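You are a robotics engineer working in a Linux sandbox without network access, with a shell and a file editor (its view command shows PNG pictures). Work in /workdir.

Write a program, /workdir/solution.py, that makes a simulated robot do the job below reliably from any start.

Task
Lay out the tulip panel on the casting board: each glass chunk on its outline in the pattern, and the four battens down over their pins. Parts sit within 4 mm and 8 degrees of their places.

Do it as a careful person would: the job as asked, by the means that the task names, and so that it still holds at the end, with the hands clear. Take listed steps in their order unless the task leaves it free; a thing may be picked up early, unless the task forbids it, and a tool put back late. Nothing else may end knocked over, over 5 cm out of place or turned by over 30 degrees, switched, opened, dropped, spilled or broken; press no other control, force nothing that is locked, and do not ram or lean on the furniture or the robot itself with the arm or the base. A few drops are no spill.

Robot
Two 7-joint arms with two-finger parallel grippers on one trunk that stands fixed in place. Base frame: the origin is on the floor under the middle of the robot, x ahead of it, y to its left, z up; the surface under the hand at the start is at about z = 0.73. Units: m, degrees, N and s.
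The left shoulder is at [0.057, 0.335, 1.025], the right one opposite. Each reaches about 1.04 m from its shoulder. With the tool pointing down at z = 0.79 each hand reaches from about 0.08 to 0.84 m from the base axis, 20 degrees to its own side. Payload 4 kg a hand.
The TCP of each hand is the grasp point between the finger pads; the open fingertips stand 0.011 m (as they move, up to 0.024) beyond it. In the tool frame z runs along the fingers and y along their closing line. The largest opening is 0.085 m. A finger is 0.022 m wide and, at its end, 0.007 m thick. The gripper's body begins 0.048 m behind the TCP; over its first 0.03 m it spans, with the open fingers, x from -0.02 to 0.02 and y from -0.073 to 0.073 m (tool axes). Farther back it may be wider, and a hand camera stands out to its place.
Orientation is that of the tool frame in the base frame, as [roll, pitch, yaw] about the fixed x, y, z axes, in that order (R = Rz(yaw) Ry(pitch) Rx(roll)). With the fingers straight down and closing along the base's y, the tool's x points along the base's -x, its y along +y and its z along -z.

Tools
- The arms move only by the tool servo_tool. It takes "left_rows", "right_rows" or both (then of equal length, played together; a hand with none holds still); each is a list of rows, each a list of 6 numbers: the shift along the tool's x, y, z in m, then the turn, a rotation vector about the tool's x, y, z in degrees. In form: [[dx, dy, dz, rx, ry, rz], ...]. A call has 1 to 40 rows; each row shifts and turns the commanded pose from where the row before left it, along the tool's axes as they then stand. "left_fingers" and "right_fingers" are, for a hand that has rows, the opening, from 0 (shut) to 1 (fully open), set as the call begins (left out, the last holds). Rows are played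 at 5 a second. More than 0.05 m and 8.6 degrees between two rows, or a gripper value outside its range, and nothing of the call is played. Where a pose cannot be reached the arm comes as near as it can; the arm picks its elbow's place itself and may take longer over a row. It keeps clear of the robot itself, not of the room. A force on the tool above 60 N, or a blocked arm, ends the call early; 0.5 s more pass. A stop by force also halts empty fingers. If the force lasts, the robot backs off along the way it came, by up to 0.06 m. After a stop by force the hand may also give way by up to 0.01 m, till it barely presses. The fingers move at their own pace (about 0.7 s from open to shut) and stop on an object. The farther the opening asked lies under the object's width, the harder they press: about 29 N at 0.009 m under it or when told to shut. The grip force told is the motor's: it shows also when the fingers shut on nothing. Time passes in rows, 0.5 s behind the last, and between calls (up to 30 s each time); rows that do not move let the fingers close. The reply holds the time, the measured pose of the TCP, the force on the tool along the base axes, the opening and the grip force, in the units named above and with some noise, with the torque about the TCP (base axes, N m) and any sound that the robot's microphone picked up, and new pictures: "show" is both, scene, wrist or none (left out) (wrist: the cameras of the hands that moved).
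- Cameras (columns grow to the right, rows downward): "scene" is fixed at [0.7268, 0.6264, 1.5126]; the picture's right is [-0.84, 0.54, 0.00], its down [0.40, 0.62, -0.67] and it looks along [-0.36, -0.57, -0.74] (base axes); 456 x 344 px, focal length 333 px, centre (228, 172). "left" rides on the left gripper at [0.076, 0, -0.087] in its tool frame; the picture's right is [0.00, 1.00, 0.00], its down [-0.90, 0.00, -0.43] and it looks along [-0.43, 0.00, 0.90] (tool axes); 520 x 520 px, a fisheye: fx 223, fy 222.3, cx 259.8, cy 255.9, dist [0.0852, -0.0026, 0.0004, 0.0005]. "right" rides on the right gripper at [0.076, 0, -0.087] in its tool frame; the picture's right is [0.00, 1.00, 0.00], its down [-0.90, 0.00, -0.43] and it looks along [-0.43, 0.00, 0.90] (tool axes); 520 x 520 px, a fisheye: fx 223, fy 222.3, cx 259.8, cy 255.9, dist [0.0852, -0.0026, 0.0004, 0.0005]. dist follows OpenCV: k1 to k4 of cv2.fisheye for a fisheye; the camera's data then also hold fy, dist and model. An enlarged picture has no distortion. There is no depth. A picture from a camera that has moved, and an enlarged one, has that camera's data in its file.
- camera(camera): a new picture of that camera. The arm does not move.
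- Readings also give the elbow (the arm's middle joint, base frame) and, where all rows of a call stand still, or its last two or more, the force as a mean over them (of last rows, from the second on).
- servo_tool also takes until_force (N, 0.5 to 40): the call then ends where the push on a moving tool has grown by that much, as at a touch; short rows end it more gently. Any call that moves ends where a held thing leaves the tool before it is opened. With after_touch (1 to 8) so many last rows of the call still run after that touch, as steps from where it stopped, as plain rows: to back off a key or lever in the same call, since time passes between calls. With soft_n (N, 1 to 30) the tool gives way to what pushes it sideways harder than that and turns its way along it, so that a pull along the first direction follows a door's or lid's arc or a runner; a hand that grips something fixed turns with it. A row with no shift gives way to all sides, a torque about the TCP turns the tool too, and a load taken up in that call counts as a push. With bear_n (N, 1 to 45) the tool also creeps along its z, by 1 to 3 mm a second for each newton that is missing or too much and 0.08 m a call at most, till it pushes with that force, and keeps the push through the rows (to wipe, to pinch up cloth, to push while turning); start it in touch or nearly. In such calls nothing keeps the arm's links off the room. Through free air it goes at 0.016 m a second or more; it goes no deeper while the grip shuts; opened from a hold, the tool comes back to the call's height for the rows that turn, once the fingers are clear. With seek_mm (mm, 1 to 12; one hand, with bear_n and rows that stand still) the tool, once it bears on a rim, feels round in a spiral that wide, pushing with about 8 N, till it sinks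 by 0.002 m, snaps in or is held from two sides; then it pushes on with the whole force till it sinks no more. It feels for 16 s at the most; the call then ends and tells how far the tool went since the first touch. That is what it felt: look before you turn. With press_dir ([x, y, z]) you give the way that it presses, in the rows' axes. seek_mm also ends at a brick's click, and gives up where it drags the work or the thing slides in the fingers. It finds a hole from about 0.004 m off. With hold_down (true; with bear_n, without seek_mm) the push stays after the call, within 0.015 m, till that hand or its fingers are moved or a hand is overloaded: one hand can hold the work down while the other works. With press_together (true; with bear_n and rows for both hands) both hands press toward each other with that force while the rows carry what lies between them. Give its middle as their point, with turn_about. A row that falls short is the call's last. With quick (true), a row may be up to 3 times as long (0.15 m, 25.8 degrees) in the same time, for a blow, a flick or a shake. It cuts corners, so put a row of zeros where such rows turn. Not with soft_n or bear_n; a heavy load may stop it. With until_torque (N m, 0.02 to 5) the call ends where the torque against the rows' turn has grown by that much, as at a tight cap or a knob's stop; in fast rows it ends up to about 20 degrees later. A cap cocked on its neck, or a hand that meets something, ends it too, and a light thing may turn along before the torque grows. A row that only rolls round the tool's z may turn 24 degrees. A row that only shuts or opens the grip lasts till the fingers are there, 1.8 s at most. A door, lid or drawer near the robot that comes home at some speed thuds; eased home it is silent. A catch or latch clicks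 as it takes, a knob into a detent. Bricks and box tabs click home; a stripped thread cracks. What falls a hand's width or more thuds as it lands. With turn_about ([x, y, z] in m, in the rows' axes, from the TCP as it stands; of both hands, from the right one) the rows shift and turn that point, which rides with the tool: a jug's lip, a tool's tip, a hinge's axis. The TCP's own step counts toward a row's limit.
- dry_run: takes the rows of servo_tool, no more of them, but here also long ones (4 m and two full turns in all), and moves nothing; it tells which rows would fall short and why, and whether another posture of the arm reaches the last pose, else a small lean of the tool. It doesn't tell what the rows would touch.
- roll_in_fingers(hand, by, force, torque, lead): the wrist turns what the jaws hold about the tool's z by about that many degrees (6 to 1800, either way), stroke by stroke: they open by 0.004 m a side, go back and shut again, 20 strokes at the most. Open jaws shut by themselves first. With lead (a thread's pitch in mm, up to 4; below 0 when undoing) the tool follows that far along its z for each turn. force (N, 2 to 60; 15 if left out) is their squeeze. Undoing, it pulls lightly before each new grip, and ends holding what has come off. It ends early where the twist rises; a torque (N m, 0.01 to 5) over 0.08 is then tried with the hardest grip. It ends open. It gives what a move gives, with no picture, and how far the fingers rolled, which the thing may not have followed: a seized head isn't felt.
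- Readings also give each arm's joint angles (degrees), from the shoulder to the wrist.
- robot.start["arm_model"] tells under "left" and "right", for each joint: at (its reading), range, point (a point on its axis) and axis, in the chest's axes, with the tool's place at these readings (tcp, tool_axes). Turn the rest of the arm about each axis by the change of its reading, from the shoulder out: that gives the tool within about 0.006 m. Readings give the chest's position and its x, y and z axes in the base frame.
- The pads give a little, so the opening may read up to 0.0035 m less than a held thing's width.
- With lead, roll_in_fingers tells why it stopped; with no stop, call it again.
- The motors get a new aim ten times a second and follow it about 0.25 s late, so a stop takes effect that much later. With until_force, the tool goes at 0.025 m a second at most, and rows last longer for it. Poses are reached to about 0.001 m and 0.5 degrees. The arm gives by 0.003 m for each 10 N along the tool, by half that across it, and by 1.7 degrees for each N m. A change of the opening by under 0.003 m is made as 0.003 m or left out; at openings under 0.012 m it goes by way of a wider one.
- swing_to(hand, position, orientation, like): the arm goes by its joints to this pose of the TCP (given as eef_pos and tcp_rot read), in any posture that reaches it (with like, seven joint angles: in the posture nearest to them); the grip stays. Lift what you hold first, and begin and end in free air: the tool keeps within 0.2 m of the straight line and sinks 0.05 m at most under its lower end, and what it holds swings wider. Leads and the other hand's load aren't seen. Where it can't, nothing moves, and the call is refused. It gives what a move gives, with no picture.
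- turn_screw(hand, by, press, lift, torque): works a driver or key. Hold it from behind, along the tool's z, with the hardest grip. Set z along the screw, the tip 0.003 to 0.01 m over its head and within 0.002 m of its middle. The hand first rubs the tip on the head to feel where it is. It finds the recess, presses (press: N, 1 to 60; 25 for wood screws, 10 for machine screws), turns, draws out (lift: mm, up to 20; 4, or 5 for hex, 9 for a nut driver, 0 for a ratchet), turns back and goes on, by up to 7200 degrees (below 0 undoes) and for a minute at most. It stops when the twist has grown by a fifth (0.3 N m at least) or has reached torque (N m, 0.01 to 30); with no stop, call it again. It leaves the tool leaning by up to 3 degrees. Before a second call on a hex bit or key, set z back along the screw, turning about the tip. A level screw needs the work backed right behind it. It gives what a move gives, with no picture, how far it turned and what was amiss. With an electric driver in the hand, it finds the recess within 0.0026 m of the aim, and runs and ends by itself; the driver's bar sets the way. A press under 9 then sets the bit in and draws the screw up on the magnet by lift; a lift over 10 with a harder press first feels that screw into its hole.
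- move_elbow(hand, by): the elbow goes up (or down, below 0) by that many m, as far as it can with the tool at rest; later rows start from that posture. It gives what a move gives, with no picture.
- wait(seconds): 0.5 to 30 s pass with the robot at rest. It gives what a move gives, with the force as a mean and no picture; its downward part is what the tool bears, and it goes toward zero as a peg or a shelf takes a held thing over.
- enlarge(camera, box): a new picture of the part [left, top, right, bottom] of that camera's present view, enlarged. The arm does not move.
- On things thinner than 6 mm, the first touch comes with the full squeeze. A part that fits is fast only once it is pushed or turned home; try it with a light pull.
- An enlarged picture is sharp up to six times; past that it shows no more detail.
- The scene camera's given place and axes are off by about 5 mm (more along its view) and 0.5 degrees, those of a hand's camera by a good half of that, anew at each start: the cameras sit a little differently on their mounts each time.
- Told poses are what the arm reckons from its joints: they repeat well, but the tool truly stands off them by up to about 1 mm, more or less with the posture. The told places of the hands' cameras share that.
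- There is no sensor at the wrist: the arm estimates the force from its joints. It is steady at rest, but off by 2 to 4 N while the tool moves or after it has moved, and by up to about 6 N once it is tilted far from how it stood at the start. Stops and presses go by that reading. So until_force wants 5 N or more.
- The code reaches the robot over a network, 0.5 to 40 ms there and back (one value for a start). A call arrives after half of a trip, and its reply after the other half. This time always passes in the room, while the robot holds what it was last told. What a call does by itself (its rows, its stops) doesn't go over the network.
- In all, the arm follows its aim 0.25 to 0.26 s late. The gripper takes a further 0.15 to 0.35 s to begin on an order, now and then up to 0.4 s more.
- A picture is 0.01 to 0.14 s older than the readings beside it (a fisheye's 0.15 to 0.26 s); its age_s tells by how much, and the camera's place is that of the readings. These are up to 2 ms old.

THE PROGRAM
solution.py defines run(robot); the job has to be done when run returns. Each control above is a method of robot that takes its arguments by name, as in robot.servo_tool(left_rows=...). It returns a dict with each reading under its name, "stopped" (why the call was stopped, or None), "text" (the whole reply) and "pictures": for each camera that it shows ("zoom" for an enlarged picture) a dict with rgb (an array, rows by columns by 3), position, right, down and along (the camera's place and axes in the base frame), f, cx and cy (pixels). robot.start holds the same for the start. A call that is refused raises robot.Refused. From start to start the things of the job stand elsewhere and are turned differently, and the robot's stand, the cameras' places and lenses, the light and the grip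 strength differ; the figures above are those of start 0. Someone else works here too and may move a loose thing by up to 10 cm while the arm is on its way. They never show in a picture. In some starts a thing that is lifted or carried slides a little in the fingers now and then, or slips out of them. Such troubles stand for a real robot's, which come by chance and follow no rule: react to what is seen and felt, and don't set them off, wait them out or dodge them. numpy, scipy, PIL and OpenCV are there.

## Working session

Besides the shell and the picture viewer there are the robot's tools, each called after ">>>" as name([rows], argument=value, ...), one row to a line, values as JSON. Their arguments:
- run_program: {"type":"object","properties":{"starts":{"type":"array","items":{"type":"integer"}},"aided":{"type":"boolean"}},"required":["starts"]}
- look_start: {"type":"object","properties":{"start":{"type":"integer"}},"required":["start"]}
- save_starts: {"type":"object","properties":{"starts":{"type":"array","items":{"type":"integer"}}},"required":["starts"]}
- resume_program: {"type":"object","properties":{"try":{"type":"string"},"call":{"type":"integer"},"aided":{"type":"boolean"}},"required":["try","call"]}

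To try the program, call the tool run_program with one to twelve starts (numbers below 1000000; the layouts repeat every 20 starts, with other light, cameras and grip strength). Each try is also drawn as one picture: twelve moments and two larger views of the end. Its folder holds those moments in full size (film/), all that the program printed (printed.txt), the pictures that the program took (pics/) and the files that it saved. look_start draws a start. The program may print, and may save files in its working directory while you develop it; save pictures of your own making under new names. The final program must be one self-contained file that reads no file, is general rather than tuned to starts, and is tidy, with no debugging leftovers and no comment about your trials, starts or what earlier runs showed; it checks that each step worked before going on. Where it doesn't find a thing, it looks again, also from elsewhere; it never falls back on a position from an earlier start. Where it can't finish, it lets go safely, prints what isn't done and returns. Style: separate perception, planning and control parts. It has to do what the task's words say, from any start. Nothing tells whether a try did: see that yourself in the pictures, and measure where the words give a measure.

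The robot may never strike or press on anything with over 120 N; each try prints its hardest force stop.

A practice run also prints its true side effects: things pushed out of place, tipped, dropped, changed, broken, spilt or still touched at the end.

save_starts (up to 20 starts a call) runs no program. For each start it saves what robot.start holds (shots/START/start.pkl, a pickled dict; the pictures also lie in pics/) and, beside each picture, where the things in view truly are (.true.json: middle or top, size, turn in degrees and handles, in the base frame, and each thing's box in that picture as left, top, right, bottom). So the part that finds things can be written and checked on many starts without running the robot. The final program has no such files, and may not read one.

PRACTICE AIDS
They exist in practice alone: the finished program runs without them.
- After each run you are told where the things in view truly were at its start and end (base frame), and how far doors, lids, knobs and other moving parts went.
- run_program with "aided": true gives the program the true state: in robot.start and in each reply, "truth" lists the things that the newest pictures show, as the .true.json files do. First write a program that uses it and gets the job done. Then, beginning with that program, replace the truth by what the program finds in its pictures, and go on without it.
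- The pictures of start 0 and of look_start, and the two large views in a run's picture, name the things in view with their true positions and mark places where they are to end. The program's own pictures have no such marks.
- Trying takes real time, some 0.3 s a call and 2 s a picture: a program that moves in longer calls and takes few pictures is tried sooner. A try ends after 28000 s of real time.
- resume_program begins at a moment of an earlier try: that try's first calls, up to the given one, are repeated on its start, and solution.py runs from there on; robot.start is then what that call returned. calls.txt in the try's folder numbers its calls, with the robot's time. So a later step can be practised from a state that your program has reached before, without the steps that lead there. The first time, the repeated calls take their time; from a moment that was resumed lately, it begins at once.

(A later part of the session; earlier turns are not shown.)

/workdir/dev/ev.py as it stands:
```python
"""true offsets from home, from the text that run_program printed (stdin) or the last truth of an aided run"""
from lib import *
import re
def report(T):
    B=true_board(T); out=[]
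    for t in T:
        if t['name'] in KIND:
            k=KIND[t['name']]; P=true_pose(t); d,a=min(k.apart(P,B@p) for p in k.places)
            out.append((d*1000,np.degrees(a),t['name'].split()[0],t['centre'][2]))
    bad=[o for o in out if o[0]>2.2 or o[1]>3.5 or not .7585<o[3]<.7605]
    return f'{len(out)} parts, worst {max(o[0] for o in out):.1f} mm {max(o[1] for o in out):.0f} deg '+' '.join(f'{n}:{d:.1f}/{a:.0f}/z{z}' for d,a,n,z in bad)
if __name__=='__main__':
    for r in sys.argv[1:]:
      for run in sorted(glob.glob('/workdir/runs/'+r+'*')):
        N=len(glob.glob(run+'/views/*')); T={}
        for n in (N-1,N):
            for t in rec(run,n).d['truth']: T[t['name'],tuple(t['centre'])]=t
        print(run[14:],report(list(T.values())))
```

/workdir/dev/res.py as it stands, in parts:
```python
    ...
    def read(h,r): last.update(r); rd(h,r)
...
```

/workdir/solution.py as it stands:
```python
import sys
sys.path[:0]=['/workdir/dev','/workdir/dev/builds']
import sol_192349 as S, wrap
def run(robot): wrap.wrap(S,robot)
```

```bash
cd /workdir; cat src/f_control.py
```

```text
# ======================================================================================
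# Control
# ======================================================================================

SAFE_Z = TABLE_Z + 60 * MM
SWING_Z = TABLE_Z + 0.22
TOUCH_FORCE, SEATING_FORCE, DRAGGING_FORCE = 8, 14, 7


class Trouble(Exception):
    """A step did not go as planned. The job answers by looking again and planning anew."""


class Hand:
    """One arm with its gripper and its camera."""

    def __init__(self, robot, name):
        self.robot, self.name = robot, name
        start = robot.start
        chest = frame(start["chest position"], *start["chest axes"][:2])
        self.chain = Chain(start["arm_model"][name], chest)
        self.camera = Camera()
        self.side = 1 if name == "left" else -1
        self.part = self.grip = None  # What the hand holds, and how.
        self._read(start)

    def _read(self, reply):
        turn = Rotation.from_euler("xyz", reply[f"{self.name}_tcp_rot"], degrees=True)
        self.tool = pose(reply[f"{self.name}_eef_pos"], turn.as_rotvec())
        self.joints = np.radians(reply[f"{self.name}_joint angles"])
        self.width = reply[f"{self.name}_grip_width"]
        if self.part is not None and self.width < self.grip.width - 5 * MM:
            part, self.part = self.part, None
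            part.lies = laid_flat(part.kind, self.held_pose, LEVELS[1:2])
            raise Trouble(f"the {part.kind.name} slipped out of the fingers")

    @property
    def heading(self):
        return heading_of(self.tool)

    @property
    def held_pose(self):
        return self.tool @ inverse(self.grip.hold)

    def load(self, tools):
        """What the hand holds, as a list of (solid, pose), with the tool at these poses."""
        return [(self.part.kind.solid, tools @ inverse(self.grip.hold))] if self.part else []

    def lifted(self, tools):
        """The tool poses, raised till the hand and its load clear all that lies on the table.

        A long load is carried higher, since it may droop in the fingers.
        """
        droop = 0.25 * max(0, self.part.kind.radius - 50 * MM) if self.part else 0
        pieces = gripper(tools, self.width) + gripper(tools, 0.0, ()) + self.load(tools)
        return shifted(tools, np.maximum(0, SAFE_Z + droop - lowest(pieces))[..., None] * UP)

    def is_at(self, goal, within=3 * MM):
        return (np.linalg.norm(goal[:3, 3] - self.tool[:3, 3]) < within
                and angle_between(goal, self.tool) < 2 * DEG)

    # ---- Through free air

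    def play(self, path, opening=None, **options):
        """Send the tool along the poses; gives the reason if the robot stopped early."""
        steps = inverse(np.array([self.tool, *path[:-1]])) @ path
        rows = np.hstack([steps[:, :3, 3], rotvec_of(steps) / DEG]).round(6).tolist()
        if opening is not None:
            options[f"{self.name}_fingers"] = float(np.clip(opening / FULL_OPENING, 0, 1))
        for first in range(0, len(rows), 40):
            options[f"{self.name}_rows"] = rows[first:first + 40]
            try:
                reply = self.robot.servo_tool(**options)
            except self.robot.Refused as refusal:
                raise Trouble(f"a move of the {self.name} arm was refused: {refusal}") from None
            self._read(reply)
            if reply["stopped"]:
                return reply["stopped"]
        return None

    def open_to(self, opening):
        self.play([self.tool], opening)

    def rise(self):
        top = self.lifted(self.tool)
        if not self.is_at(top):
            self.play(route(self.tool, top, 15 * MM))

    def back_off(self, distance):
        self.play(route(self.tool, backed(self.tool, distance), 15 * MM))

    def travel(self, goal, opening=None, onward=None):
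        """Rise clear of the work and go to the goal, or to the lowest safe place above it.

        If a load is to be carried `onward`, the arm arrives in a posture that suits that way.
        """
        self.rise()
        goal = self.lifted(goal)
        for is_last_try in False, False, True:
            path, posture = self.chain.way_to(self.joints, self.tool, goal)
            if (path is None or is_last_try
                    or onward is not None and self.chain.is_detour(posture, goal, onward)):
                self._swing_towards(goal)
                path = route(self.tool, goal)
            stopped = self.play([*self.lifted(path), goal], opening)
            if self.is_at(goal):
                return
            if stopped and "force" in stopped:
                break
        raise Trouble(f"the {self.name} hand did not get there: {stopped}")

    def _swing_towards(self, goal):
        """Rise, and take an easy posture above the goal, or as near to that as there is one."""
        height = SWING_Z + (0 if self.part is None else self.part.kind.radius / 2)
        start = shifted(self.tool, UP * max(0, height - self.tool[2, 3]))
        above = shifted(goal, UP * max(0, height - goal[2, 3]))
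        for share in 0, 0.3, 0.6, 1:
            end = shifted(above, share * (self.chain.easy_tool - above)[:3, 3] * (1, 1, 0))
            posture = self.chain.posture_for(goal, end)
            if posture is not None:
                self.play(route(self.tool, start))
                turn = Rotation.from_matrix(end[:3, :3]).as_euler("xyz", degrees=True)
                with suppress(self.robot.Refused):
                    self._read(self.robot.swing_to(
                        hand=self.name, position=end[:3, 3].tolist(), orientation=turn.tolist(),
                        like=np.degrees(posture).tolist()))
                    return
        raise Trouble(f"the {self.name} hand can't get there")

    def rest(self):
        """Withdraw to the arm's own side, clear of the work and of the other arm."""
        place = np.array([0.38, 0.52 * self.side, TABLE_Z + 0.3])
        if np.linalg.norm(self.tool[:3, 3] - place) > 30 * MM:
            heading = self.heading if abs(self.heading) > 60 * DEG else np.pi
            self.travel(pose(place, UP * heading) @ POINTING_DOWN)

    # ---- By feel

    def take(self, part, grip, lies):
        """From straight behind it, feel the way to the grip on the part, and shut the fingers."""
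        tool = lies @ grip.hold
        distance = np.linalg.norm(tool[:3, 3] - self.tool[:3, 3])
        path = route_by(self.tool, (backed(tool, 0.7 * distance), 10 * MM),
                        (tool, 4 * MM), (tool, MM))
        self.play(path, until_force=TOUCH_FORCE)
        if self.is_at(tool, 2 * MM):
            self.open_to(0)
            if -4 * MM < self.width - grip.width < 2 * MM:
                missed = (inverse(tool) @ self.tool)[:3, 3] * (1, 0, 1)
                self.part, self.grip = part, replace(grip, hold=grip.hold @ pose(missed))
                part.is_there = False
                return
            self.open_to(grip.opening)
        self.back_off(distance)
        raise Trouble(f"the {self.name} hand did not get hold of the {part.kind.name}")

    def height_above(self, goal):
        return self.held_pose[2, 3] - goal[2, 3]

    def lower(self, goal, aside=np.zeros(3), force=TOUCH_FORCE):
        """Feel down till the load bears. Till just above the pins it keeps `aside` of its goal."""
        tool = goal @ self.grip.hold
        above, below = (shifted(tool, UP * height) for height in (PIN_HEIGHT + 4 * MM, -4 * MM))
        path = route_by(self.tool, (self.lifted(shifted(tool, aside)), 10 * MM),
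                        (shifted(above, aside), 5 * MM), (above, 2 * MM), (above, MM),
                        (below, 1.6 * MM))
        self.play(path, until_force=force)

    def seek(self):
        """Feel round, while bearing down, till the load sinks over its pins."""
        down = (-self.tool[2, :3]).tolist()
        self.play([self.tool], bear_n=SEATING_FORCE, seek_mm=5, press_dir=down)

    def let_go(self, opening):
        self.part = None
        self.open_to(opening)

    def push(self, start, end):
        """Feel down behind a part, and push it along unless it resists."""
        self.play(route_by(self.tool, (start, 4 * MM), (start, MM)), until_force=TOUCH_FORCE)
        if self.is_at(start, 5 * MM):
            self.play(route_by(self.tool, (end, 4 * MM), (end, MM)), until_force=TOUCH_FORCE)

    def drag(self, start, end):
        """Feel down to the top of a part, and slide it along under the fingertips."""
        above, below = (shifted(start, UP * height) for height in (5 * MM, -6 * MM))
        self.play(route_by(self.tool, (above, 5 * MM), (below, MM)), until_force=TOUCH_FORCE)
        sunk = UP * (self.tool - start)[2, 3]
        if abs(sunk[2]) < 4.5 * MM:
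            end = shifted(end, sunk)
            self.play(route_by(self.tool, (end, MM), (end, MM)), bear_n=DRAGGING_FORCE)

    # ---- The camera

    def look(self, half_size=None):
        """A new picture: the middle of the camera's view enlarged, or all of it."""
        if half_size is None:
            picture = self.robot.camera(camera=self.name)["pictures"][self.name]
        else:
            part = [260 - half_size, 256 - half_size, 260 + half_size, 256 + half_size]
            picture = self.robot.enlarge(camera=self.name, box=part)["pictures"]["zoom"]
        # Moves go by the tool's told pose, so the camera's place is reckoned from that as well.
        picture = {**picture, "position": (self.tool @ CAMERA_ON_TOOL)[:3, 3]}
        hand = gripper(self.tool, self.width, [PALM])
        return View(picture, self.camera, hand, self.load(self.tool))
```

```bash
cd /workdir; cat src/g_job.py
```

```text
# ======================================================================================
# The job
# ======================================================================================

VERY_GOOD, GOOD, FAIR, ALLOWED = np.array([(1.9, 3.5), (2.5, 4.5), (3.1, 6), (4, 8)]) * (MM, DEG)
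MOST_TRIES, MOST_DRAGS = 8, 4
SURVEY_REACH = 0.24
LONG_SIDES, ENDS = np.array([(90, -90), (0, 180)]) * DEG
TROUBLES = (Trouble, ValueError, cv2.error)  # A computation may fail on an odd picture, too.


@contextmanager
def reported():
    """Tell of a trouble and carry on."""
    try:
        yield
    except TROUBLES as trouble:
        print(f"Trouble: {trouble}.")


class Job:
    """Lays out the panel: looks, plans one move, makes it, and checks it."""

    def __init__(self, robot):
        self.robot = robot
        self.hands = {name: Hand(robot, name) for name in HANDS}
        self.chains = {name: hand.chain for name, hand in self.hands.items()}
        self.bench = Bench()
        self.bearer = None  # The hand whose camera took the last bearing on the board.

    def use(self, name):
        """The named hand, with the other one out of its way."""
        for other in self.hands.values():
            if other.name != name:
                other.rest()
        return self.hands[name]

    def hand_for(self, point):
        """The hand on the point's side; near the middle, the one that is already at work there."""
        return self.use(min(self.hands.values(), key=lambda hand: (
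            -hand.side * point[1] + 0.8 * min(np.linalg.norm(hand.tool[:3, 3] - point), 0.6))).name)

    # ---- Looking

    def look(self, hand, half_size=None):
        view = hand.look(half_size)
        view.board = self.bench.board
        return view

    def look_at(self, hand, target, headings, distance, half_size):
        """Views of the target from those of the headings that the arm can take."""
        views, headings = [], list(headings)
        while headings:
            heading = min(headings, key=lambda h: abs(wrapped(h - hand.heading)))
            headings.remove(heading)
            tool = viewpoint(hand.chain, target, heading, distance)
            if tool is not None:
                with reported():
                    hand.travel(tool, FULL_OPENING if hand.part is None else None)
                    views.append(self.look(hand, half_size))
        return views

    def board_guesses(self, hand):
        """Where the board may be: where it was, then where its print is made out from high up."""
        yield self.bench.board
        for x, y, heading in (*self.bench.board[:2, 3], 180), (0.45, -0.1, 90), (0.45, 0.1, -90):
            for view in self.look_at(hand, np.array([x, y, TABLE_Z]), [heading * DEG], 0.34, 190):
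                yield search_board(view)

    def calibrate(self, hand):
        """Learn how the hand's camera sits and what it takes for white, from views of the board."""
        bench = self.bench
        for guess in self.board_guesses(hand):
            sightings = []
            for heading in np.array([45, 135, -135, -45]) * DEG * hand.side:
                aside = 40 * MM * np.array([np.cos(2 * heading + 1), np.sin(3 * heading), 0])
                for view in self.look_at(hand, guess[:3, 3] + aside, [heading], 0.24, 165):
                    board = bench.sight_board(guess, [view], WIDE_TRACK, FREE)
                    if board is None:
                        board = bench.sight_board(search_board(view), [view], WIDE_TRACK, FREE)
                    if board is not None:
                        sightings.append((view, board))
            if len(sightings) >= 3 and (fit := fit_mount(*zip(*sightings))):
                hand.camera.mount, bench.board = fit
                hand.camera.white = paper_white([view for view, _ in sightings], bench.board)
                return
        raise Trouble("the casting board was not found")

    def take_bearing(self, hand, views, guess=None, reaches=NEAR_TRACK, unsure=None):
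        """Bring the board's pose up to date from these views; whether they showed it."""
        if len(views) < 2:
            return False
        guess = self.bench.board if guess is None else guess
        board = self.bench.sight_board(guess, views, reaches, unsure=unsure)
        if board is not None:
            self.bench.move_board(board)
            self.bearer = hand
        for view in views:
            view.board = self.bench.board
        return board is not None

    def look_over_board(self, hand, sides=LONG_SIDES):
        """Views of the whole board from these sides, with a new bearing taken from them."""
        for guess in self.board_guesses(hand):
            views = self.look_at(hand, guess[:3, 3], yaw_of(guess) + sides, 0.26, 140)
            for reaches in NEAR_TRACK, WIDE_TRACK:
                if self.take_bearing(hand, views, guess, reaches):
                    return views
        raise Trouble("the casting board was not found")

    def inspect(self):
        """Measure the board anew, and all that lies on it."""
        hand = self.hand_for(self.bench.board[:3, 3])
        views = self.look_over_board(hand, np.r_[LONG_SIDES, ENDS])
        self.bench.revise(views, self.bench.board[:3, 3], 0.16)

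    def survey(self, centre):
        """Look over a stretch of the table from three sides, also for the missing parts."""
        centre = np.r_[centre[:2], LEVELS[1]]
        hand = self.hand_for(centre)
        views = self.look_at(hand, centre, np.array([60, 180, -60]) * DEG, 0.31, 140)
        if is_over(self.bench.board, centre) and not self.take_bearing(hand, views):
            self.inspect()
        if len(views) > 1:
            self.bench.revise(views, centre, 0.7 * SURVEY_REACH)
            for part in self.bench.parts:
                if not part.is_there:
                    self.bench.locate(part, views, centre, SURVEY_REACH, part.false_leads)

    def search(self, part):
        """Survey where the part was last seen, then farther and farther off, till it is found."""
        near = self.bench.board[:3, 3] if part.lies is None else part.centre
        spots = level_grid((0.32, -0.48), (0.7, 0.5), 0.24, LEVELS[1]).reshape(-1, 3)
        for centre in [near, *sorted(spots, key=lambda spot: np.linalg.norm(spot - near))]:
            self.survey(centre)
            if part.is_there:
                return
        if not part.false_leads:
            part.tries = MOST_TRIES
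        part.false_leads.clear()
        raise Trouble(f"the {part.kind.name} was not found")

    def measure(self, part):
        """Look closely at where the part should be, and at its neighbours; whether it is there.

        Views from both long sides do if it plainly lies flat; else its ends are viewed, too.
        """
        kind, centre = part.kind, part.centre
        is_on_board = is_over(self.bench.board, centre)
        lengthwise = part.lies[:3, :3] @ kind.lengthwise
        distance = (0.19 if is_on_board else 0.16) + 0.55 * kind.radius
        half_size = 140 if is_on_board or kind.is_batten else 115
        hand, views = self.hand_for(centre), []
        for sides in LONG_SIDES, ENDS:
            headings = np.arctan2(lengthwise[1], lengthwise[0]) + sides
            views += self.look_at(hand, centre, headings, distance, half_size)
            if len(views) > 1:
                if is_on_board and not self.take_bearing(hand, views, unsure=part):
                    self.look_over_board(hand)
                score = self.bench.locate(part, views, centre, 0.06 + kind.radius)
                if part.is_there and np.linalg.norm(part.centre - centre) > 30 * MM:
                    return False
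                if score > PLAINLY_THERE and kind.tilt(part.lies) < DEG:
                    break
        if len(views) > 1:
            self.bench.revise(views, centre, 0.09, but=part)
        return len(views) > 1 and part.is_there

    def study(self, part):
        """Measure the part closely, wherever it may have got to."""
        for _ in range(4):
            leads = [part.lies] if part.is_there else []
            if part.lies is not None and self.measure(part):
                return
            if not part.is_there:
                part.false_leads += leads
                self.search(part)
        raise Trouble(f"the {part.kind.name} could not be measured")

    # ---- Moving parts

    def planner(self, part, without=()):
        bench = self.bench
        return Planner(part.kind, bench.obstacles(part, *without), bench.board, self.chains)

    def pick(self, part, grip, bound_for):
        """Take the part. If a look from above or at the grip leaves a doubt, measure it again."""
        kind, lies = part.kind, part.lies
        hand, hover = self.use(grip.hand), backed(lies @ grip.hold, HOVER)
        onward = hand.lifted(bound_for @ grip.hold)
        hand.travel(hover, grip.opening, onward)
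        if self.bench.shows_unmoved(part, self.look(hand, None if kind.is_batten else 130)):
            hand.take(part, grip, lies)
            if is_held_as_meant(kind, self.look(hand)):
                return
            self.set_down(hand, grip.opening)
            hand.back_off(HOVER)
        self.study(part)
        if not kind.is_near(part.lies, lies, 2 * MM, 3 * DEG):
            raise Trouble(f"the {kind.name} is no longer where it was")
        self.use(grip.hand).travel(hover, grip.opening, onward)
        hand.take(part, grip, lies)

    def hand_over(self, move):
        """Pass the part from one hand to the other, which takes it by two other faces."""
        giver, taker = self.hands[move.take.hand], self.hands[move.put.hand]
        giver.travel(move.meeting @ giver.grip.hold)
        opening = move.put.width + 2 * MOST_SPARE
        taker.travel(backed(giver.held_pose @ move.put.hold, STAND_OFF), opening,
                     taker.lifted(move.goal @ move.put.hold))
        taker.take(giver.part, replace(move.put, opening=opening), giver.held_pose)
        giver.let_go(move.take.width + 2 * MOST_SPARE)
        giver.back_off(STAND_OFF)
        giver.rest()

    def fetch(self, part, move):
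        """Get the part into the hand that is to put it down."""
        if move.meeting is None:
            self.pick(part, move.take, move.goal)
        else:
            self.pick(part, move.take, move.meeting)
            self.hand_over(move)

    def set_down(self, hand, opening):
        """Let go; the part is then taken to lie where the hand had it."""
        hand.part.lies, hand.part.is_there = hand.held_pose, True
        hand.let_go(opening)

    def hover_over_board(self, hand, place):
        """Bring the load over a place on the board, and see that neither of them has shifted."""
        hand.travel(self.bench.board @ place @ hand.grip.hold)
        view, kind = self.look(hand), hand.part.kind
        if kind.is_batten:
            hand.grip = replace(hand.grip, hold=pose(-slide_in_hand(kind, view)) @ hand.grip.hold)
        if not self.bench.shows_board_unmoved(view):
            self.look_over_board(hand)
            if hand.part is None:
                raise Trouble(f"the {kind.name} was lost on the way")
            hand.travel(self.bench.board @ place @ hand.grip.hold)

    def put_home(self, hand, place, opening):
        """Lower the load onto its place on the board; a batten has to go down over its pins."""
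        kind = hand.part.kind
        self.hover_over_board(hand, place)
        goal = self.bench.board @ place
        if kind.is_batten:
            outward = unit((goal - self.bench.board)[:3, 3] * (1, 1, 0))
            hand.lower(goal, 2.5 * MM * outward, SEATING_FORCE)
            if hand.height_above(goal) > PIN_HEIGHT / 3:
                hand.seek()
        else:
            hand.lower(goal)
        if hand.height_above(goal) > PIN_HEIGHT / 2:
            raise Trouble(f"the {kind.name} would not go down in its place")
        self.set_down(hand, opening)

    def put_aside(self, hand, move):
        hand.travel(move.goal @ hand.grip.hold)
        hand.lower(move.goal)
        self.set_down(hand, move.put.opening)

    def empty_hands(self):
        """Put down whatever a hand still holds: at a free spot, or else where it came from."""
        for name, hand in self.hands.items():
            if hand.part is not None:
                self.use(name).rise()
                planner, upright = self.planner(hand.part), hand.part.kind.rests[:1]
                goals = planner.parking(self.bench.level_spots, hand.tool[:3, 3], upright)
                self.put_aside(hand, planner.putting_down(hand.grip, goals)
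                               or Move(hand.grip, hand.grip, hand.part.lies))

    def carry_home(self, part, move):
        place, hand = inverse(self.bench.board) @ move.goal, self.hands[move.put.hand]
        if part.kind.is_batten and self.bearer is not hand:
            self.look_over_board(self.use(hand.name))
        self.fetch(part, move)
        self.put_home(hand, place, move.put.opening)

    def slide(self, part, slide):
        hand = self.use(slide.hand)
        part.slides += 1
        hand.travel(slide.start, slide.opening)
        (hand.push if slide.is_push else hand.drag)(slide.start, slide.end)
        hand.rise()

    def park(self, part):
        """Move the part to a free spot, if there is a way: upright, or else onto a side."""
        self.study(part)
        planner, kind = self.planner(part), part.kind
        is_tipped = kind.tilt(part.lies) > 30 * DEG
        on_sides = [rest for rest in kind.rests if is_tipped and abs(rest[2, 2]) < 0.5]
        for rests in kind.rests[:1], on_sides:
            goals = planner.parking(self.bench.level_spots, MEETING_PLACE, rests)
            if move := planner.move(part.lies, goals):
                self.fetch(part, move)
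                self.put_aside(self.hands[move.put.hand], move)
                return True
        return False

    def in_the_way(self, part, lies):
        """The fewest neighbours without which there is room to hold the part at this pose."""
        near = self.bench.neighbours(part, lies)
        groups = (group for count in range(3) for group in combinations(near, count))
        return next((group for group in groups if self.planner(part, group).has_room(lies)), ())

    def slide_clear(self, part):
        """Slide the part to where it can be held, if there is a way: another way each time."""
        slides = list(islice(self.planner(part).slides_clear(part.lies), part.slides + 1))
        if slides:
            self.slide(part, slides[part.slides % len(slides)])
        return bool(slides)

    def make_way(self, part):
        """Park what hinders the part, once that has had its own turn; or else shift the part."""
        hindrances = (self.in_the_way(part, part.lies)
                      + self.in_the_way(part, self.bench.homes(part)[0]))
        if hindrances and not part.passed_over or not (
                any(map(self.park, hindrances or [part])) or self.slide_clear(part)):
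            part.passed_over += 1
            raise Trouble(f"no way was found to move the {part.kind.name}")

    def lay(self, part):
        """Bring the part home, making way for it if need be, and look at the outcome."""
        self.study(part)
        for _ in range(3):
            if self.bench.is_home(part, *VERY_GOOD):
                return
            planner = self.planner(part)
            homes = planner.free(self.bench.homes(part))
            if part.slides < MOST_DRAGS and (move := planner.dragging_home(part.lies, homes)):
                self.slide(part, move)
            elif move := planner.move(part.lies, homes):
                self.carry_home(part, move)
            else:
                self.make_way(part)
            self.study(part)
            if move:
                return

    # ---- The whole

    def prepare(self):
        self.bench.board = search_board(View(self.robot.start["pictures"]["scene"], Camera()))
        for name in HANDS[::-1]:
            self.calibrate(self.use(name))
            self.survey(self.bench.board[:3, 3] + (0, 0.3 * self.hands[name].side, 0))

    def is_done(self, part):
        """Whether the part lies well enough. Less will do if it has proved hard to place."""
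        return self.bench.is_home(part, *(GOOD if part.tries < 4 else FAIR))

    def next_part(self, kinds):
        """First what is missing, then what lies astray on the board, then the kinds in order."""
        def rank(part):
            if not part.is_there:
                return (0,)
            if is_over(self.bench.board, part.centre):
                return 1, part.passed_over, -part.centre[2]
            return 2, part.kind.is_batten, part.passed_over, kinds.index(part.kind)

        due = [part for part in self.bench.parts if part.tries < MOST_TRIES
               and (not part.is_there or part.kind in kinds and not self.is_done(part))]
        return min(due, default=None, key=rank)

    def attend_to(self, part):
        """Lay the part, or find it if it is missing. After a trouble, look round that spot."""
        part.tries += 1
        try:
            self.empty_hands()
            (self.lay if part.is_there else self.study)(part)
        except TROUBLES as trouble:
            print(f"Trouble: {trouble}.")
            spot = min((hand.tool[:3, 3] for hand in self.hands.values()), key=lambda at: at[2])
            with reported():
                self.empty_hands()
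                self.survey(spot)

    def lay_all(self, kinds):
        """Work till an inspection of the board finds nothing more to do."""
        while self.next_part(kinds) is not None:
            while (part := self.next_part(kinds)) is not None:
                self.attend_to(part)
            with reported():
                self.empty_hands()
                self.inspect()

    def withdraw(self):
        with reported():
            self.empty_hands()
        for hand in self.hands.values():
            with reported():
                hand.rest()


def run(robot):
    job = Job(robot)
    with reported():
        job.prepare()
        job.lay_all(CHUNKS)
        job.lay_all(CHUNKS + BATTENS)
    job.withdraw()
    left = [part.kind.name for part in job.bench.parts if not job.bench.is_home(part, *ALLOWED)]
    print(f"Not done: {', '.join(left)}." if left else "The panel is laid out.")
```

```bash
cd /workdir; cat src/*.py > solution.py; cp solution.py dev/final_v5.py; awk 'length>100{print FILENAME": "FNR}' solution.py; python - <<'E'
import ast,collections,re
s=open('/workdir/solution.py').read()
t=ast.parse(s)
loads=collections.Counter(); defs=[]
for n in ast.walk(t):
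    if isinstance(n,ast.Name):
        if isinstance(n.ctx,ast.Load): loads[n.id]+=1
    elif isinstance(n,ast.Attribute) and isinstance(n.ctx,ast.Load): loads[n.attr]+=1
for n in ast.walk(t):
    if isinstance(n,(ast.FunctionDef,ast.ClassDef)): defs.append((n.name,n.lineno))
    elif isinstance(n,ast.Name) and isinstance(n.ctx,ast.Store): defs.append((n.id,n.lineno))
    elif isinstance(n,ast.Attribute) and isinstance(n.ctx,ast.Store): defs.append((n.attr,n.lineno))
    elif isinstance(n,ast.alias): defs.append(((n.asname or n.name).split('.')[0],0))
print([d for d in defs if not loads[d[0]] and d[0]!='_' and not d[0].startswith('__')])
# unused args / locals per function
for f in ast.walk(t):
    if isinstance(f,ast.FunctionDef):
        used={n.id for n in ast.walk(f) if isinstance(n,ast.Name) and isinstance(n.ctx,ast.Load)}
        st={n.id for n in ast.walk(f) if isinstance(n,ast.Name) and isinstance(n.ctx,ast.Store)}|{a.arg for a in f.args.args}
        u=[x for x in st if x not in used and x not in('_','self')]
        if u: print(f.name,f.lineno,u)
print(re.findall(r'open\(|pickle|truth|import os|import sys|time\.',s))
E
python -c "import solution; print('ok')"; rm -rf __pycache__; wc -l solution.py; md5sum solution.py
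```

```text
[('run', 2113)]
['time.']
ok
2121 solution.py
ec3d196d6eda99c409a0e5ec1e7c9830  solution.py
```

>>> run_program(starts=[108,109,110,111,112,113,114,115])

```text
start 108: the program ran to its end; ended at 987 s after 389 calls; force stops 0; side effects: none; picture: runs/034_start108/film.png
truly, at the start (base frame, m): casting board middle [0.521, -0.079, 0.747], turned 11.0 degrees; long batten middle [0.521, -0.271, 0.752], turned 178.0 degrees; long batten middle [0.517, -0.371, 0.752], turned 178.0 degrees; short batten middle [0.519, -0.321, 0.752], turned 178.0 degrees; short batten middle [0.509, -0.471, 0.74], turned 176.0 degrees; red glass chunk middle [0.412, 0.277, 0.751], turned 58.0 degrees; pink glass chunk middle [0.666, 0.35, 0.751], turned 46.0 degrees; orange glass chunk middle [0.437, 0.124, 0.751], turned 86.0 degrees; cream glass chunk middle [0.429, 0.206, 0.751], turned -94.0 degrees; green glass chunk middle [0.524, 0.369, 0.751], turned -110.0 degrees; teal glass chunk middle [0.637, 0.249, 0.751], turned -32.0 degrees; yellow glass chunk middle [0.502, 0.213, 0.751], turned 173.0 degrees; blue glass chunk middle [0.642, 0.152, 0.751], turned -96.0 degrees; brown glass chunk middle [0.567, 0.125, 0.751], turned 61.0 degrees; purple glass chunk middle [0.373, 0.381, 0.746], turned 1.0 degrees; felt board middle [0.532, 0.243, 0.735], turned -87.0 degrees
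truly, at the end (base frame, m): casting board middle [0.521, -0.079, 0.747], turned 11.0 degrees; long batten middle [0.502, 0.016, 0.76], turned -169.0 degrees; long batten middle [0.54, -0.174, 0.76], turned -169.0 degrees; short batten middle [0.64, -0.056, 0.76], turned 101.0 degrees; short batten middle [0.401, -0.103, 0.76], turned 102.0 degrees; red glass chunk middle [0.511, -0.035, 0.759], turned 11.0 degrees; pink glass chunk middle [0.469, -0.043, 0.759], turned 12.0 degrees; orange glass chunk middle [0.555, -0.026, 0.759], turned 11.0 degrees; cream glass chunk middle [0.528, -0.119, 0.759], turned 11.0 degrees; green glass chunk middle [0.466, -0.115, 0.759], turned 12.0 degrees; teal glass chunk middle [0.583, -0.085, 0.759], turned 11.0 degrees; yellow glass chunk middle [0.595, -0.003, 0.759], turned -169.0 degrees; blue glass chunk middle [0.427, -0.053, 0.759], turned 12.0 degrees; brown glass chunk middle [0.47, -0.158, 0.759], turned 11.0 degrees; purple glass chunk middle [0.598, -0.129, 0.759], turned 11.0 degrees; batten board middle [0.518, -0.346, 0.735], turned -92.0 degrees
Trouble: the right hand did not get hold of the purple chunk.
The panel is laid out.

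start 109: the program ran to its end; ended at 1027 s after 408 calls; force stops 0; side effects: none; picture: runs/034_start109/film.png
truly, at the start (base frame, m): casting board middle [0.449, -0.067, 0.747], turned -92.0 degrees; long batten middle [0.39, -0.26, 0.752], turned 4.0 degrees; long batten middle [0.488, -0.366, 0.752], turned -4.0 degrees; short batten middle [0.409, -0.319, 0.752], turned 180.0 degrees; short batten middle [0.409, -0.419, 0.752], turned 180.0 degrees; red glass chunk middle [0.309, 0.277, 0.751], turned 121.0 degrees; pink glass chunk middle [0.604, 0.378, 0.748], turned -92.0 degrees; orange glass chunk middle [0.335, 0.15, 0.751], turned -78.0 degrees; cream glass chunk middle [0.436, 0.279, 0.751], turned 94.0 degrees; green glass chunk middle [0.492, 0.355, 0.751], turned 35.0 degrees; teal glass chunk middle [0.541, 0.255, 0.751], turned -33.0 degrees; yellow glass chunk middle [0.457, 0.224, 0.751], turned 79.0 degrees; blue glass chunk middle [0.51, 0.156, 0.751], turned 177.0 degrees; brown glass chunk middle [0.412, 0.176, 0.751], turned -92.0 degrees; purple glass chunk middle [0.314, 0.358, 0.751], turned -19.0 degrees; felt board middle [0.436, 0.25, 0.735], turned -88.0 degrees
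truly, at the end (base frame, m): casting board middle [0.449, -0.067, 0.747], turned -92.0 degrees; long batten middle [0.353, -0.064, 0.76], turned 88.0 degrees; long batten middle [0.547, -0.07, 0.76], turned -92.0 degrees; short batten middle [0.453, 0.055, 0.76], turned 178.0 degrees; short batten middle [0.447, -0.189, 0.76], turned 178.0 degrees; red glass chunk middle [0.496, -0.069, 0.759], turned -91.0 degrees; pink glass chunk middle [0.497, -0.025, 0.759], turned -91.0 degrees; orange glass chunk middle [0.494, -0.111, 0.759], turned -92.0 degrees; cream glass chunk middle [0.41, -0.065, 0.759], turned -92.0 degrees; green glass chunk middle [0.428, -0.004, 0.759], turned -91.0 degrees; teal glass chunk middle [0.431, -0.126, 0.759], turned -92.0 degrees; yellow glass chunk middle [0.506, -0.156, 0.759], turned 89.0 degrees; blue glass chunk middle [0.498, 0.019, 0.759], turned -91.0 degrees; brown glass chunk middle [0.385, 0.0, 0.759], turned -91.0 degrees; purple glass chunk middle [0.385, -0.129, 0.759], turned -92.0 degrees; batten board middle [0.409, -0.344, 0.735], turned -90.0 degrees
The panel is laid out.

start 110: the program ran to its end; ended at 1078 s after 423 calls; force stops 0; side effects: none; picture: runs/034_start110/film.png
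truly, at the start (base frame, m): casting board middle [0.447, -0.169, 0.747], turned 12.0 degrees; long batten middle [0.447, -0.374, 0.752], turned 177.0 degrees; long batten middle [0.471, -0.483, 0.752], turned -179.0 degrees; short batten middle [0.444, -0.424, 0.752], turned 177.0 degrees; short batten middle [0.501, -0.567, 0.749], turned -166.0 degrees; red glass chunk middle [0.315, 0.175, 0.751], turned 83.0 degrees; pink glass chunk middle [0.587, 0.279, 0.746], turned -34.0 degrees; orange glass chunk middle [0.317, 0.046, 0.751], turned -79.0 degrees; cream glass chunk middle [0.316, 0.11, 0.751], turned -96.0 degrees; green glass chunk middle [0.483, 0.288, 0.749], turned 156.0 degrees; teal glass chunk middle [0.525, 0.146, 0.751], turned -34.0 degrees; yellow glass chunk middle [0.439, 0.145, 0.751], turned -146.0 degrees; blue glass chunk middle [0.527, 0.049, 0.751], turned -98.0 degrees; brown glass chunk middle [0.422, 0.047, 0.751], turned -173.0 degrees; purple glass chunk middle [0.287, 0.291, 0.747], turned -69.0 degrees; felt board middle [0.42, 0.144, 0.735], turned -89.0 degrees
truly, at the end (base frame, m): casting board middle [0.447, -0.169, 0.747], turned 12.0 degrees; long batten middle [0.428, -0.074, 0.76], turned -167.0 degrees; long batten middle [0.467, -0.264, 0.76], turned -168.0 degrees; short batten middle [0.567, -0.144, 0.76], turned 102.0 degrees; short batten middle [0.328, -0.195, 0.76], turned -78.0 degrees; red glass chunk middle [0.438, -0.125, 0.759], turned 12.0 degrees; pink glass chunk middle [0.396, -0.133, 0.759], turned 12.0 degrees; orange glass chunk middle [0.481, -0.115, 0.759], turned 12.0 degrees; cream glass chunk middle [0.457, -0.208, 0.759], turned 13.0 degrees; green glass chunk middle [0.394, -0.206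, 0.759], turned 12.0 degrees; teal glass chunk middle [0.51, -0.175, 0.759], turned 12.0 degrees; yellow glass chunk middle [0.521, -0.092, 0.759], turned -122.0 degrees; blue glass chunk middle [0.352, -0.144, 0.759], turned 11.0 degrees; brown glass chunk middle [0.397, -0.247, 0.759], turned 13.0 degrees; purple glass chunk middle [0.524, -0.218, 0.759], turned 12.0 degrees; batten board middle [0.443, -0.449, 0.735], turned -93.0 degrees
Trouble: the cream chunk slipped out of the fingers.
Trouble: the long batten slipped out of the fingers.
Trouble: the long batten slipped out of the fingers.
The panel is laid out.

start 111: the program ran to its end; ended at 1098 s after 424 calls; force stops 0; side effects: none; picture: runs/034_start111/film.png
truly, at the start (base frame, m): casting board middle [0.356, -0.017, 0.747], turned 95.0 degrees; long batten middle [0.374, -0.224, 0.752], turned -176.0 degrees; long batten middle [0.381, -0.324, 0.752], turned -176.0 degrees; short batten middle [0.378, -0.274, 0.752], turned -176.0 degrees; short batten middle [0.442, -0.412, 0.749], turned 166.0 degrees; red glass chunk middle [0.271, 0.323, 0.751], turned 84.0 degrees; pink glass chunk middle [0.464, 0.401, 0.751], turned -114.0 degrees; orange glass chunk middle [0.276, 0.194, 0.751], turned -78.0 degrees; cream glass chunk middle [0.273, 0.259, 0.751], turned -95.0 degrees; green glass chunk middle [0.373, 0.392, 0.751], turned -156.0 degrees; teal glass chunk middle [0.482, 0.299, 0.751], turned -33.0 degrees; yellow glass chunk middle [0.353, 0.314, 0.751], turned -138.0 degrees; blue glass chunk middle [0.485, 0.202, 0.751], turned -97.0 degrees; brown glass chunk middle [0.37, 0.205, 0.751], turned -27.0 degrees; purple glass chunk middle [0.268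, 0.388, 0.751], turned 7.0 degrees; felt board middle [0.377, 0.295, 0.735], turned -88.0 degrees
truly, at the end (base frame, m): casting board middle [0.356, -0.017, 0.747], turned 95.0 degrees; long batten middle [0.259, -0.025, 0.76], turned -85.0 degrees; long batten middle [0.453, -0.009, 0.76], turned -85.0 degrees; short batten middle [0.346, 0.104, 0.76], turned -175.0 degrees; short batten middle [0.367, -0.139, 0.76], turned -175.0 degrees; red glass chunk middle [0.311, -0.021, 0.759], turned 96.0 degrees; pink glass chunk middle [0.316, -0.065, 0.759], turned 94.0 degrees; orange glass chunk middle [0.309, 0.022, 0.759], turned 95.0 degrees; cream glass chunk middle [0.398, -0.013, 0.759], turned 95.0 degrees; green glass chunk middle [0.386, -0.077, 0.759], turned 95.0 degrees; teal glass chunk middle [0.369, 0.041, 0.759], turned 95.0 degrees; yellow glass chunk middle [0.289, 0.066, 0.759], turned -130.0 degrees; blue glass chunk middle [0.318, -0.107, 0.759], turned 95.0 degrees; brown glass chunk middle [0.429, -0.076, 0.759], turned 95.0 degrees; purple glass chunk middle [0.414, 0.052, 0.759], turned 95.0 degrees; batten board middle [0.379, -0.299, 0.735], turned -86.0 degrees
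Trouble: the long batten slipped out of the fingers.
The panel is laid out.

start 112: the program ran to its end; ended at 891 s after 347 calls; force stops 0; side effects: none; picture: runs/034_start112/film.png
truly, at the start (base frame, m): casting board middle [0.434, -0.071, 0.747], turned -164.0 degrees; long batten middle [0.43, -0.269, 0.752], turned -179.0 degrees; long batten middle [0.431, -0.369, 0.752], turned -179.0 degrees; short batten middle [0.43, -0.319, 0.752], turned -179.0 degrees; short batten middle [0.505, -0.473, 0.74], turned -171.0 degrees; red glass chunk middle [0.315, 0.283, 0.751], turned 80.0 degrees; pink glass chunk middle [0.514, 0.354, 0.751], turned 119.0 degrees; orange glass chunk middle [0.325, 0.149, 0.751], turned 13.0 degrees; cream glass chunk middle [0.312, 0.219, 0.751], turned -99.0 degrees; green glass chunk middle [0.427, 0.362, 0.751], turned 179.0 degrees; teal glass chunk middle [0.5, 0.235, 0.751], turned 36.0 degrees; yellow glass chunk middle [0.419, 0.248, 0.751], turned -80.0 degrees; blue glass chunk middle [0.52, 0.147, 0.751], turned -101.0 degrees; brown glass chunk middle [0.415, 0.151, 0.751], turned -176.0 degrees; purple glass chunk middle [0.316, 0.387, 0.751], turned -55.0 degrees; felt board middle [0.419, 0.247, 0.735], turned -92.0 degrees
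truly, at the end (base frame, m): casting board middle [0.434, -0.071, 0.747], turned -164.0 degrees; long batten middle [0.407, 0.023, 0.76], turned -164.0 degrees; long batten middle [0.462, -0.164, 0.76], turned -163.0 degrees; short batten middle [0.318, -0.106, 0.76], turned 106.0 degrees; short batten middle [0.552, -0.036, 0.76], turned -74.0 degrees; red glass chunk middle [0.447, -0.114, 0.759], turned -164.0 degrees; pink glass chunk middle [0.49, -0.101, 0.759], turned -164.0 degrees; orange glass chunk middle [0.406, -0.126, 0.759], turned -163.0 degrees; cream glass chunk middle [0.422, -0.032, 0.759], turned -164.0 degrees; green glass chunk middle [0.487, -0.03, 0.759], turned -163.0 degrees; teal glass chunk middle [0.373, -0.07, 0.759], turned -163.0 degrees; yellow glass chunk middle [0.366, -0.154, 0.759], turned -73.0 degrees; blue glass chunk middle [0.53, -0.09, 0.759], turned -164.0 degrees; brown glass chunk middle [0.478, 0.012, 0.759], turned -163.0 degrees; purple glass chunk middle [0.354, -0.028, 0.759], turned -164.0 degrees; batten board middle [0.431, -0.344, 0.735], turned -89.0 degrees
The panel is laid out.

start 113: the program ran to its end; ended at 981 s after 370 calls; force stops 0; side effects: none; picture: runs/034_start113/film.png
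truly, at the start (base frame, m): casting board middle [0.554, -0.124, 0.747], turned 8.0 degrees; long batten middle [0.541, -0.309, 0.752], turned 178.0 degrees; long batten middle [0.538, -0.409, 0.752], turned 178.0 degrees; short batten middle [0.539, -0.359, 0.752], turned 178.0 degrees; short batten middle [0.617, -0.51, 0.74], turned -171.0 degrees; red glass chunk middle [0.452, 0.224, 0.751], turned -2.0 degrees; pink glass chunk middle [0.697, 0.301, 0.749], turned 125.0 degrees; orange glass chunk middle [0.412, 0.094, 0.751], turned 177.0 degrees; cream glass chunk middle [0.46, 0.154, 0.751], turned -91.0 degrees; green glass chunk middle [0.575, 0.321, 0.751], turned -8.0 degrees; teal glass chunk middle [0.638, 0.195, 0.751], turned -35.0 degrees; yellow glass chunk middle [0.522, 0.203, 0.751], turned 83.0 degrees; blue glass chunk middle [0.554, 0.045, 0.741], turned 102.0 degrees; brown glass chunk middle [0.533, 0.099, 0.751], turned -174.0 degrees; purple glass chunk middle [0.363, 0.292, 0.746], turned 77.0 degrees; felt board middle [0.533, 0.195, 0.735], turned -90.0 degrees
truly, at the end (base frame, m): casting board middle [0.554, -0.124, 0.747], turned 8.0 degrees; long batten middle [0.569, -0.219, 0.76], turned -171.0 degrees; long batten middle [0.541, -0.027, 0.76], turned -172.0 degrees; short batten middle [0.675, -0.106, 0.76], turned 98.0 degrees; short batten middle [0.434, -0.142, 0.76], turned 98.0 degrees; red glass chunk middle [0.548, -0.079, 0.759], turned 8.0 degrees; pink glass chunk middle [0.504, -0.086, 0.759], turned 8.0 degrees; orange glass chunk middle [0.592, -0.073, 0.759], turned 8.0 degrees; cream glass chunk middle [0.561, -0.164, 0.759], turned 9.0 degrees; green glass chunk middle [0.497, -0.157, 0.759], turned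 9.0 degrees; teal glass chunk middle [0.614, -0.134, 0.759], turned 8.0 degrees; yellow glass chunk middle [0.634, -0.051, 0.759], turned 98.0 degrees; blue glass chunk middle [0.46, -0.091, 0.759], turned 8.0 degrees; brown glass chunk middle [0.499, -0.199, 0.759], turned 8.0 degrees; purple glass chunk middle [0.627, -0.178, 0.759], turned 8.0 degrees; batten board middle [0.539, -0.384, 0.735], turned -92.0 degrees
The panel is laid out.

start 114: the program ran to its end; ended at 885 s after 361 calls; force stops 0; side effects: none; picture: runs/034_start114/film.png
truly, at the start (base frame, m): casting board middle [0.438, -0.11, 0.747], turned -90.0 degrees; long batten middle [0.53, -0.32, 0.752], turned -179.0 degrees; long batten middle [0.437, -0.424, 0.752], turned 172.0 degrees; short batten middle [0.444, -0.374, 0.752], turned 172.0 degrees; short batten middle [0.43, -0.473, 0.752], turned 172.0 degrees; red glass chunk middle [0.331, 0.228, 0.751], turned 80.0 degrees; pink glass chunk middle [0.527, 0.328, 0.749], turned -27.0 degrees; orange glass chunk middle [0.326, 0.099, 0.751], turned -82.0 degrees; cream glass chunk middle [0.328, 0.163, 0.751], turned -99.0 degrees; green glass chunk middle [0.439, 0.288, 0.751], turned -160.0 degrees; teal glass chunk middle [0.525, 0.173, 0.751], turned -88.0 degrees; yellow glass chunk middle [0.449, 0.144, 0.751], turned -111.0 degrees; blue glass chunk middle [0.517, 0.089, 0.751], turned 151.0 degrees; brown glass chunk middle [0.43, 0.094, 0.751], turned -176.0 degrees; purple glass chunk middle [0.334, 0.292, 0.751], turned 3.0 degrees; felt board middle [0.435, 0.191, 0.735], turned -92.0 degrees
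truly, at the end (base frame, m): casting board middle [0.438, -0.11, 0.747], turned -90.0 degrees; long batten middle [0.535, -0.11, 0.76], turned -90.0 degrees; long batten middle [0.341, -0.111, 0.76], turned 90.0 degrees; short batten middle [0.437, -0.232, 0.76], turned 180.0 degrees; short batten middle [0.439, 0.013, 0.76], turned 180.0 degrees; red glass chunk middle [0.484, -0.111, 0.759], turned -90.0 degrees; pink glass chunk middle [0.484, -0.066, 0.759], turned -91.0 degrees; orange glass chunk middle [0.484, -0.154, 0.759], turned -90.0 degrees; cream glass chunk middle [0.398, -0.11, 0.759], turned -90.0 degrees; green glass chunk middle [0.414, -0.048, 0.759], turned -90.0 degrees; teal glass chunk middle [0.421, -0.169, 0.759], turned -90.0 degrees; yellow glass chunk middle [0.499, -0.197, 0.759], turned -135.0 degrees; blue glass chunk middle [0.484, -0.023, 0.759], turned -90.0 degrees; brown glass chunk middle [0.371, -0.044, 0.759], turned -90.0 degrees; purple glass chunk middle [0.375, -0.175, 0.759], turned -90.0 degrees; batten board middle [0.441, -0.399, 0.735], turned -98.0 degrees
Trouble: the orange chunk slipped out of the fingers.
Trouble: the long batten slipped out of the fingers.
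The panel is laid out.

start 115: the program ran to its end; ended at 893 s after 355 calls; force stops 0; side effects: none; picture: runs/034_start115/film.png
truly, at the start (base frame, m): casting board middle [0.476, -0.096, 0.747], turned 174.0 degrees; long batten middle [0.483, -0.27, 0.752], turned -180.0 degrees; long batten middle [0.483, -0.37, 0.752], turned -180.0 degrees; short batten middle [0.483, -0.32, 0.752], turned -180.0 degrees; short batten middle [0.504, -0.453, 0.75], turned -8.0 degrees; red glass chunk middle [0.378, 0.278, 0.751], turned 82.0 degrees; pink glass chunk middle [0.608, 0.385, 0.748], turned -132.0 degrees; orange glass chunk middle [0.378, 0.149, 0.751], turned -80.0 degrees; cream glass chunk middle [0.378, 0.213, 0.751], turned -97.0 degrees; green glass chunk middle [0.483, 0.342, 0.751], turned -158.0 degrees; teal glass chunk middle [0.587, 0.284, 0.751], turned 110.0 degrees; yellow glass chunk middle [0.491, 0.207, 0.751], turned -148.0 degrees; blue glass chunk middle [0.588, 0.149, 0.751], turned -99.0 degrees; brown glass chunk middle [0.472, 0.078, 0.741], turned 162.0 degrees; purple glass chunk middle [0.378, 0.342, 0.751], turned 5.0 degrees; batten board middle [0.483, -0.345, 0.735], turned -90.0 degrees
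truly, at the end (base frame, m): casting board middle [0.476, -0.096, 0.747], turned 174.0 degrees; long batten middle [0.467, -0.192, 0.76], turned 174.0 degrees; long batten middle [0.486, 0.001, 0.76], turned 174.0 degrees; short batten middle [0.355, -0.083, 0.76], turned -96.0 degrees; short batten middle [0.598, -0.108, 0.76], turned -96.0 degrees; red glass chunk middle [0.472, -0.141, 0.759], turned 175.0 degrees; pink glass chunk middle [0.516, -0.145, 0.759], turned 174.0 degrees; orange glass chunk middle [0.428, -0.136, 0.759], turned 174.0 degrees; cream glass chunk middle [0.481, -0.056, 0.759], turned 174.0 degrees; green glass chunk middle [0.54, -0.078, 0.759], turned 174.0 degrees; teal glass chunk middle [0.42, -0.071, 0.759], turned 174.0 degrees; yellow glass chunk middle [0.383, -0.146, 0.759], turned -140.0 degrees; blue glass chunk middle [0.559, -0.151, 0.759], turned 174.0 degrees; brown glass chunk middle [0.548, -0.037, 0.759], turned 174.0 degrees; purple glass chunk middle [0.419, -0.025, 0.759], turned 174.0 degrees; batten board middle [0.483, -0.345, 0.735], turned -90.0 degrees
The panel is laid out.
```

```bash
cd /workdir/dev; cat evt.py; head -2 t028.txt; cat > t034.txt <<'E'
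108: 521 -79 11;502 16 -169;540 -174 -169;640 -56 101;401 -103 102;511 -35 11;469 -43 12;555 -26 11;528 -119 11;466 -115 12;583 -85 11;595 -3 -169;427 -53 12;470 -158 11;598 -129 11
109: 449 -67 -92;353 -64 88;547 -70 -92;453 55 178;447 -189 178;496 -69 -91;497 -25 -91;494 -111 -92;410 -65 -92;428 -4 -91;431 -126 -92;506 -156 89;498 19 -91;385 0 -91;385 -129 -92
110: 447 -169 12;428 -74 -167;467 -264 -168;567 -144 102;328 -195 -78;438 -125 12;396 -133 12;481 -115 12;457 -208 13;394 -206 12;510 -175 12;521 -92 -122;352 -144 11;397 -247 13;524 -218 12
111: 356 -17 95;259 -25 -85;453 -9 -85;346 104 -175;367 -139 -175;311 -21 96;316 -65 94;309 22 95;398 -13 95;386 -77 95;369 41 95;289 66 -130;318 -107 95;429 -76 95;414 52 95
112: 434 -71 -164;407 23 -164;462 -164 -163;318 -106 106;552 -36 -74;447 -114 -164;490 -101 -164;406 -126 -163;422 -32 -164;487 -30 -163;373 -70 -163;366 -154 -73;530 -90 -164;478 12 -163;354 -28 -164
113: 554 -124 8;569 -219 -171;541 -27 -172;675 -106 98;434 -142 98;548 -79 8;504 -86 8;592 -73 8;561 -164 9;497 -157 9;614 -134 8;634 -51 98;460 -91 8;499 -199 8;627 -178 8
114: 438 -110 -90;535 -110 -90;341 -111 90;437 -232 180;439 13 180;484 -111 -90;484 -66 -91;484 -154 -90;398 -110 -90;414 -48 -90;421 -169 -90;499 -197 -135;484 -23 -90;371 -44 -90;375 -175 -90
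115: 476 -96 174;467 -192 174;486 1 174;355 -83 -96;598 -108 -96;472 -141 175;516 -145 174;428 -136 174;481 -56 174;540 -78 174;420 -71 174;383 -146 -140;559 -151 174;548 -37 174;419 -25 174
E
python evt.py < t034.txt
```

```text
"""true offsets from compact end-truth lines: start | board | 2 long | 2 short | red pink orange cream green teal yellow blue brown purple (x y yaw in mm, deg)"""
from ev import *
NAMES=['casting board']+['long batten']*2+['short batten']*2+[c+' glass chunk' for c in 'red pink orange cream green teal yellow blue brown purple'.split()]
for l in sys.stdin:
    if not l.strip(): continue
    s,rest=l.split(':'); P=[list(map(float,p.split())) for p in rest.split(';')]; assert len(P)==15,(s,len(P))
    T=[dict(name=n,centre=[p[0]/1000,p[1]/1000,.760 if 'batten' in n else .759],yaw=p[2]) for n,p in zip(NAMES,P)]
    print(s,report(T))
100: 429 -70 -94;332 -63 -94;526 -77 -94;420 -192 175;437 52 -4;475 -73 -94;476 -29 -94;470 -118 -94;388 -66 -94;409 -7 -94;406 -127 -94;482 -163 -94;480 14 -94;367 0 -94;361 -131 -94
101: 491 -4 -89;589 -1 -89;394 -5 -89;490 119 1;494 -125 -179;537 -3 -89;537 41 -89;537 -46 -89;452 -4 -89;467 59 -89;474 -62 -89;553 -90 -89;536 84 -89;424 60 -89;429 -68 -89
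108 14 parts, worst 2.6 mm 1 deg blue:2.6/1/z0.759
109 14 parts, worst 2.3 mm 1 deg short:2.3/0/z0.76 teal:2.3/0/z0.759
110 14 parts, worst 2.3 mm 1 deg green:2.3/0/z0.759
111 14 parts, worst 1.9 mm 1 deg 
112 14 parts, worst 1.9 mm 1 deg 
113 14 parts, worst 1.8 mm 1 deg 
114 14 parts, worst 1.4 mm 1 deg 
115 14 parts, worst 1.5 mm 1 deg 
```

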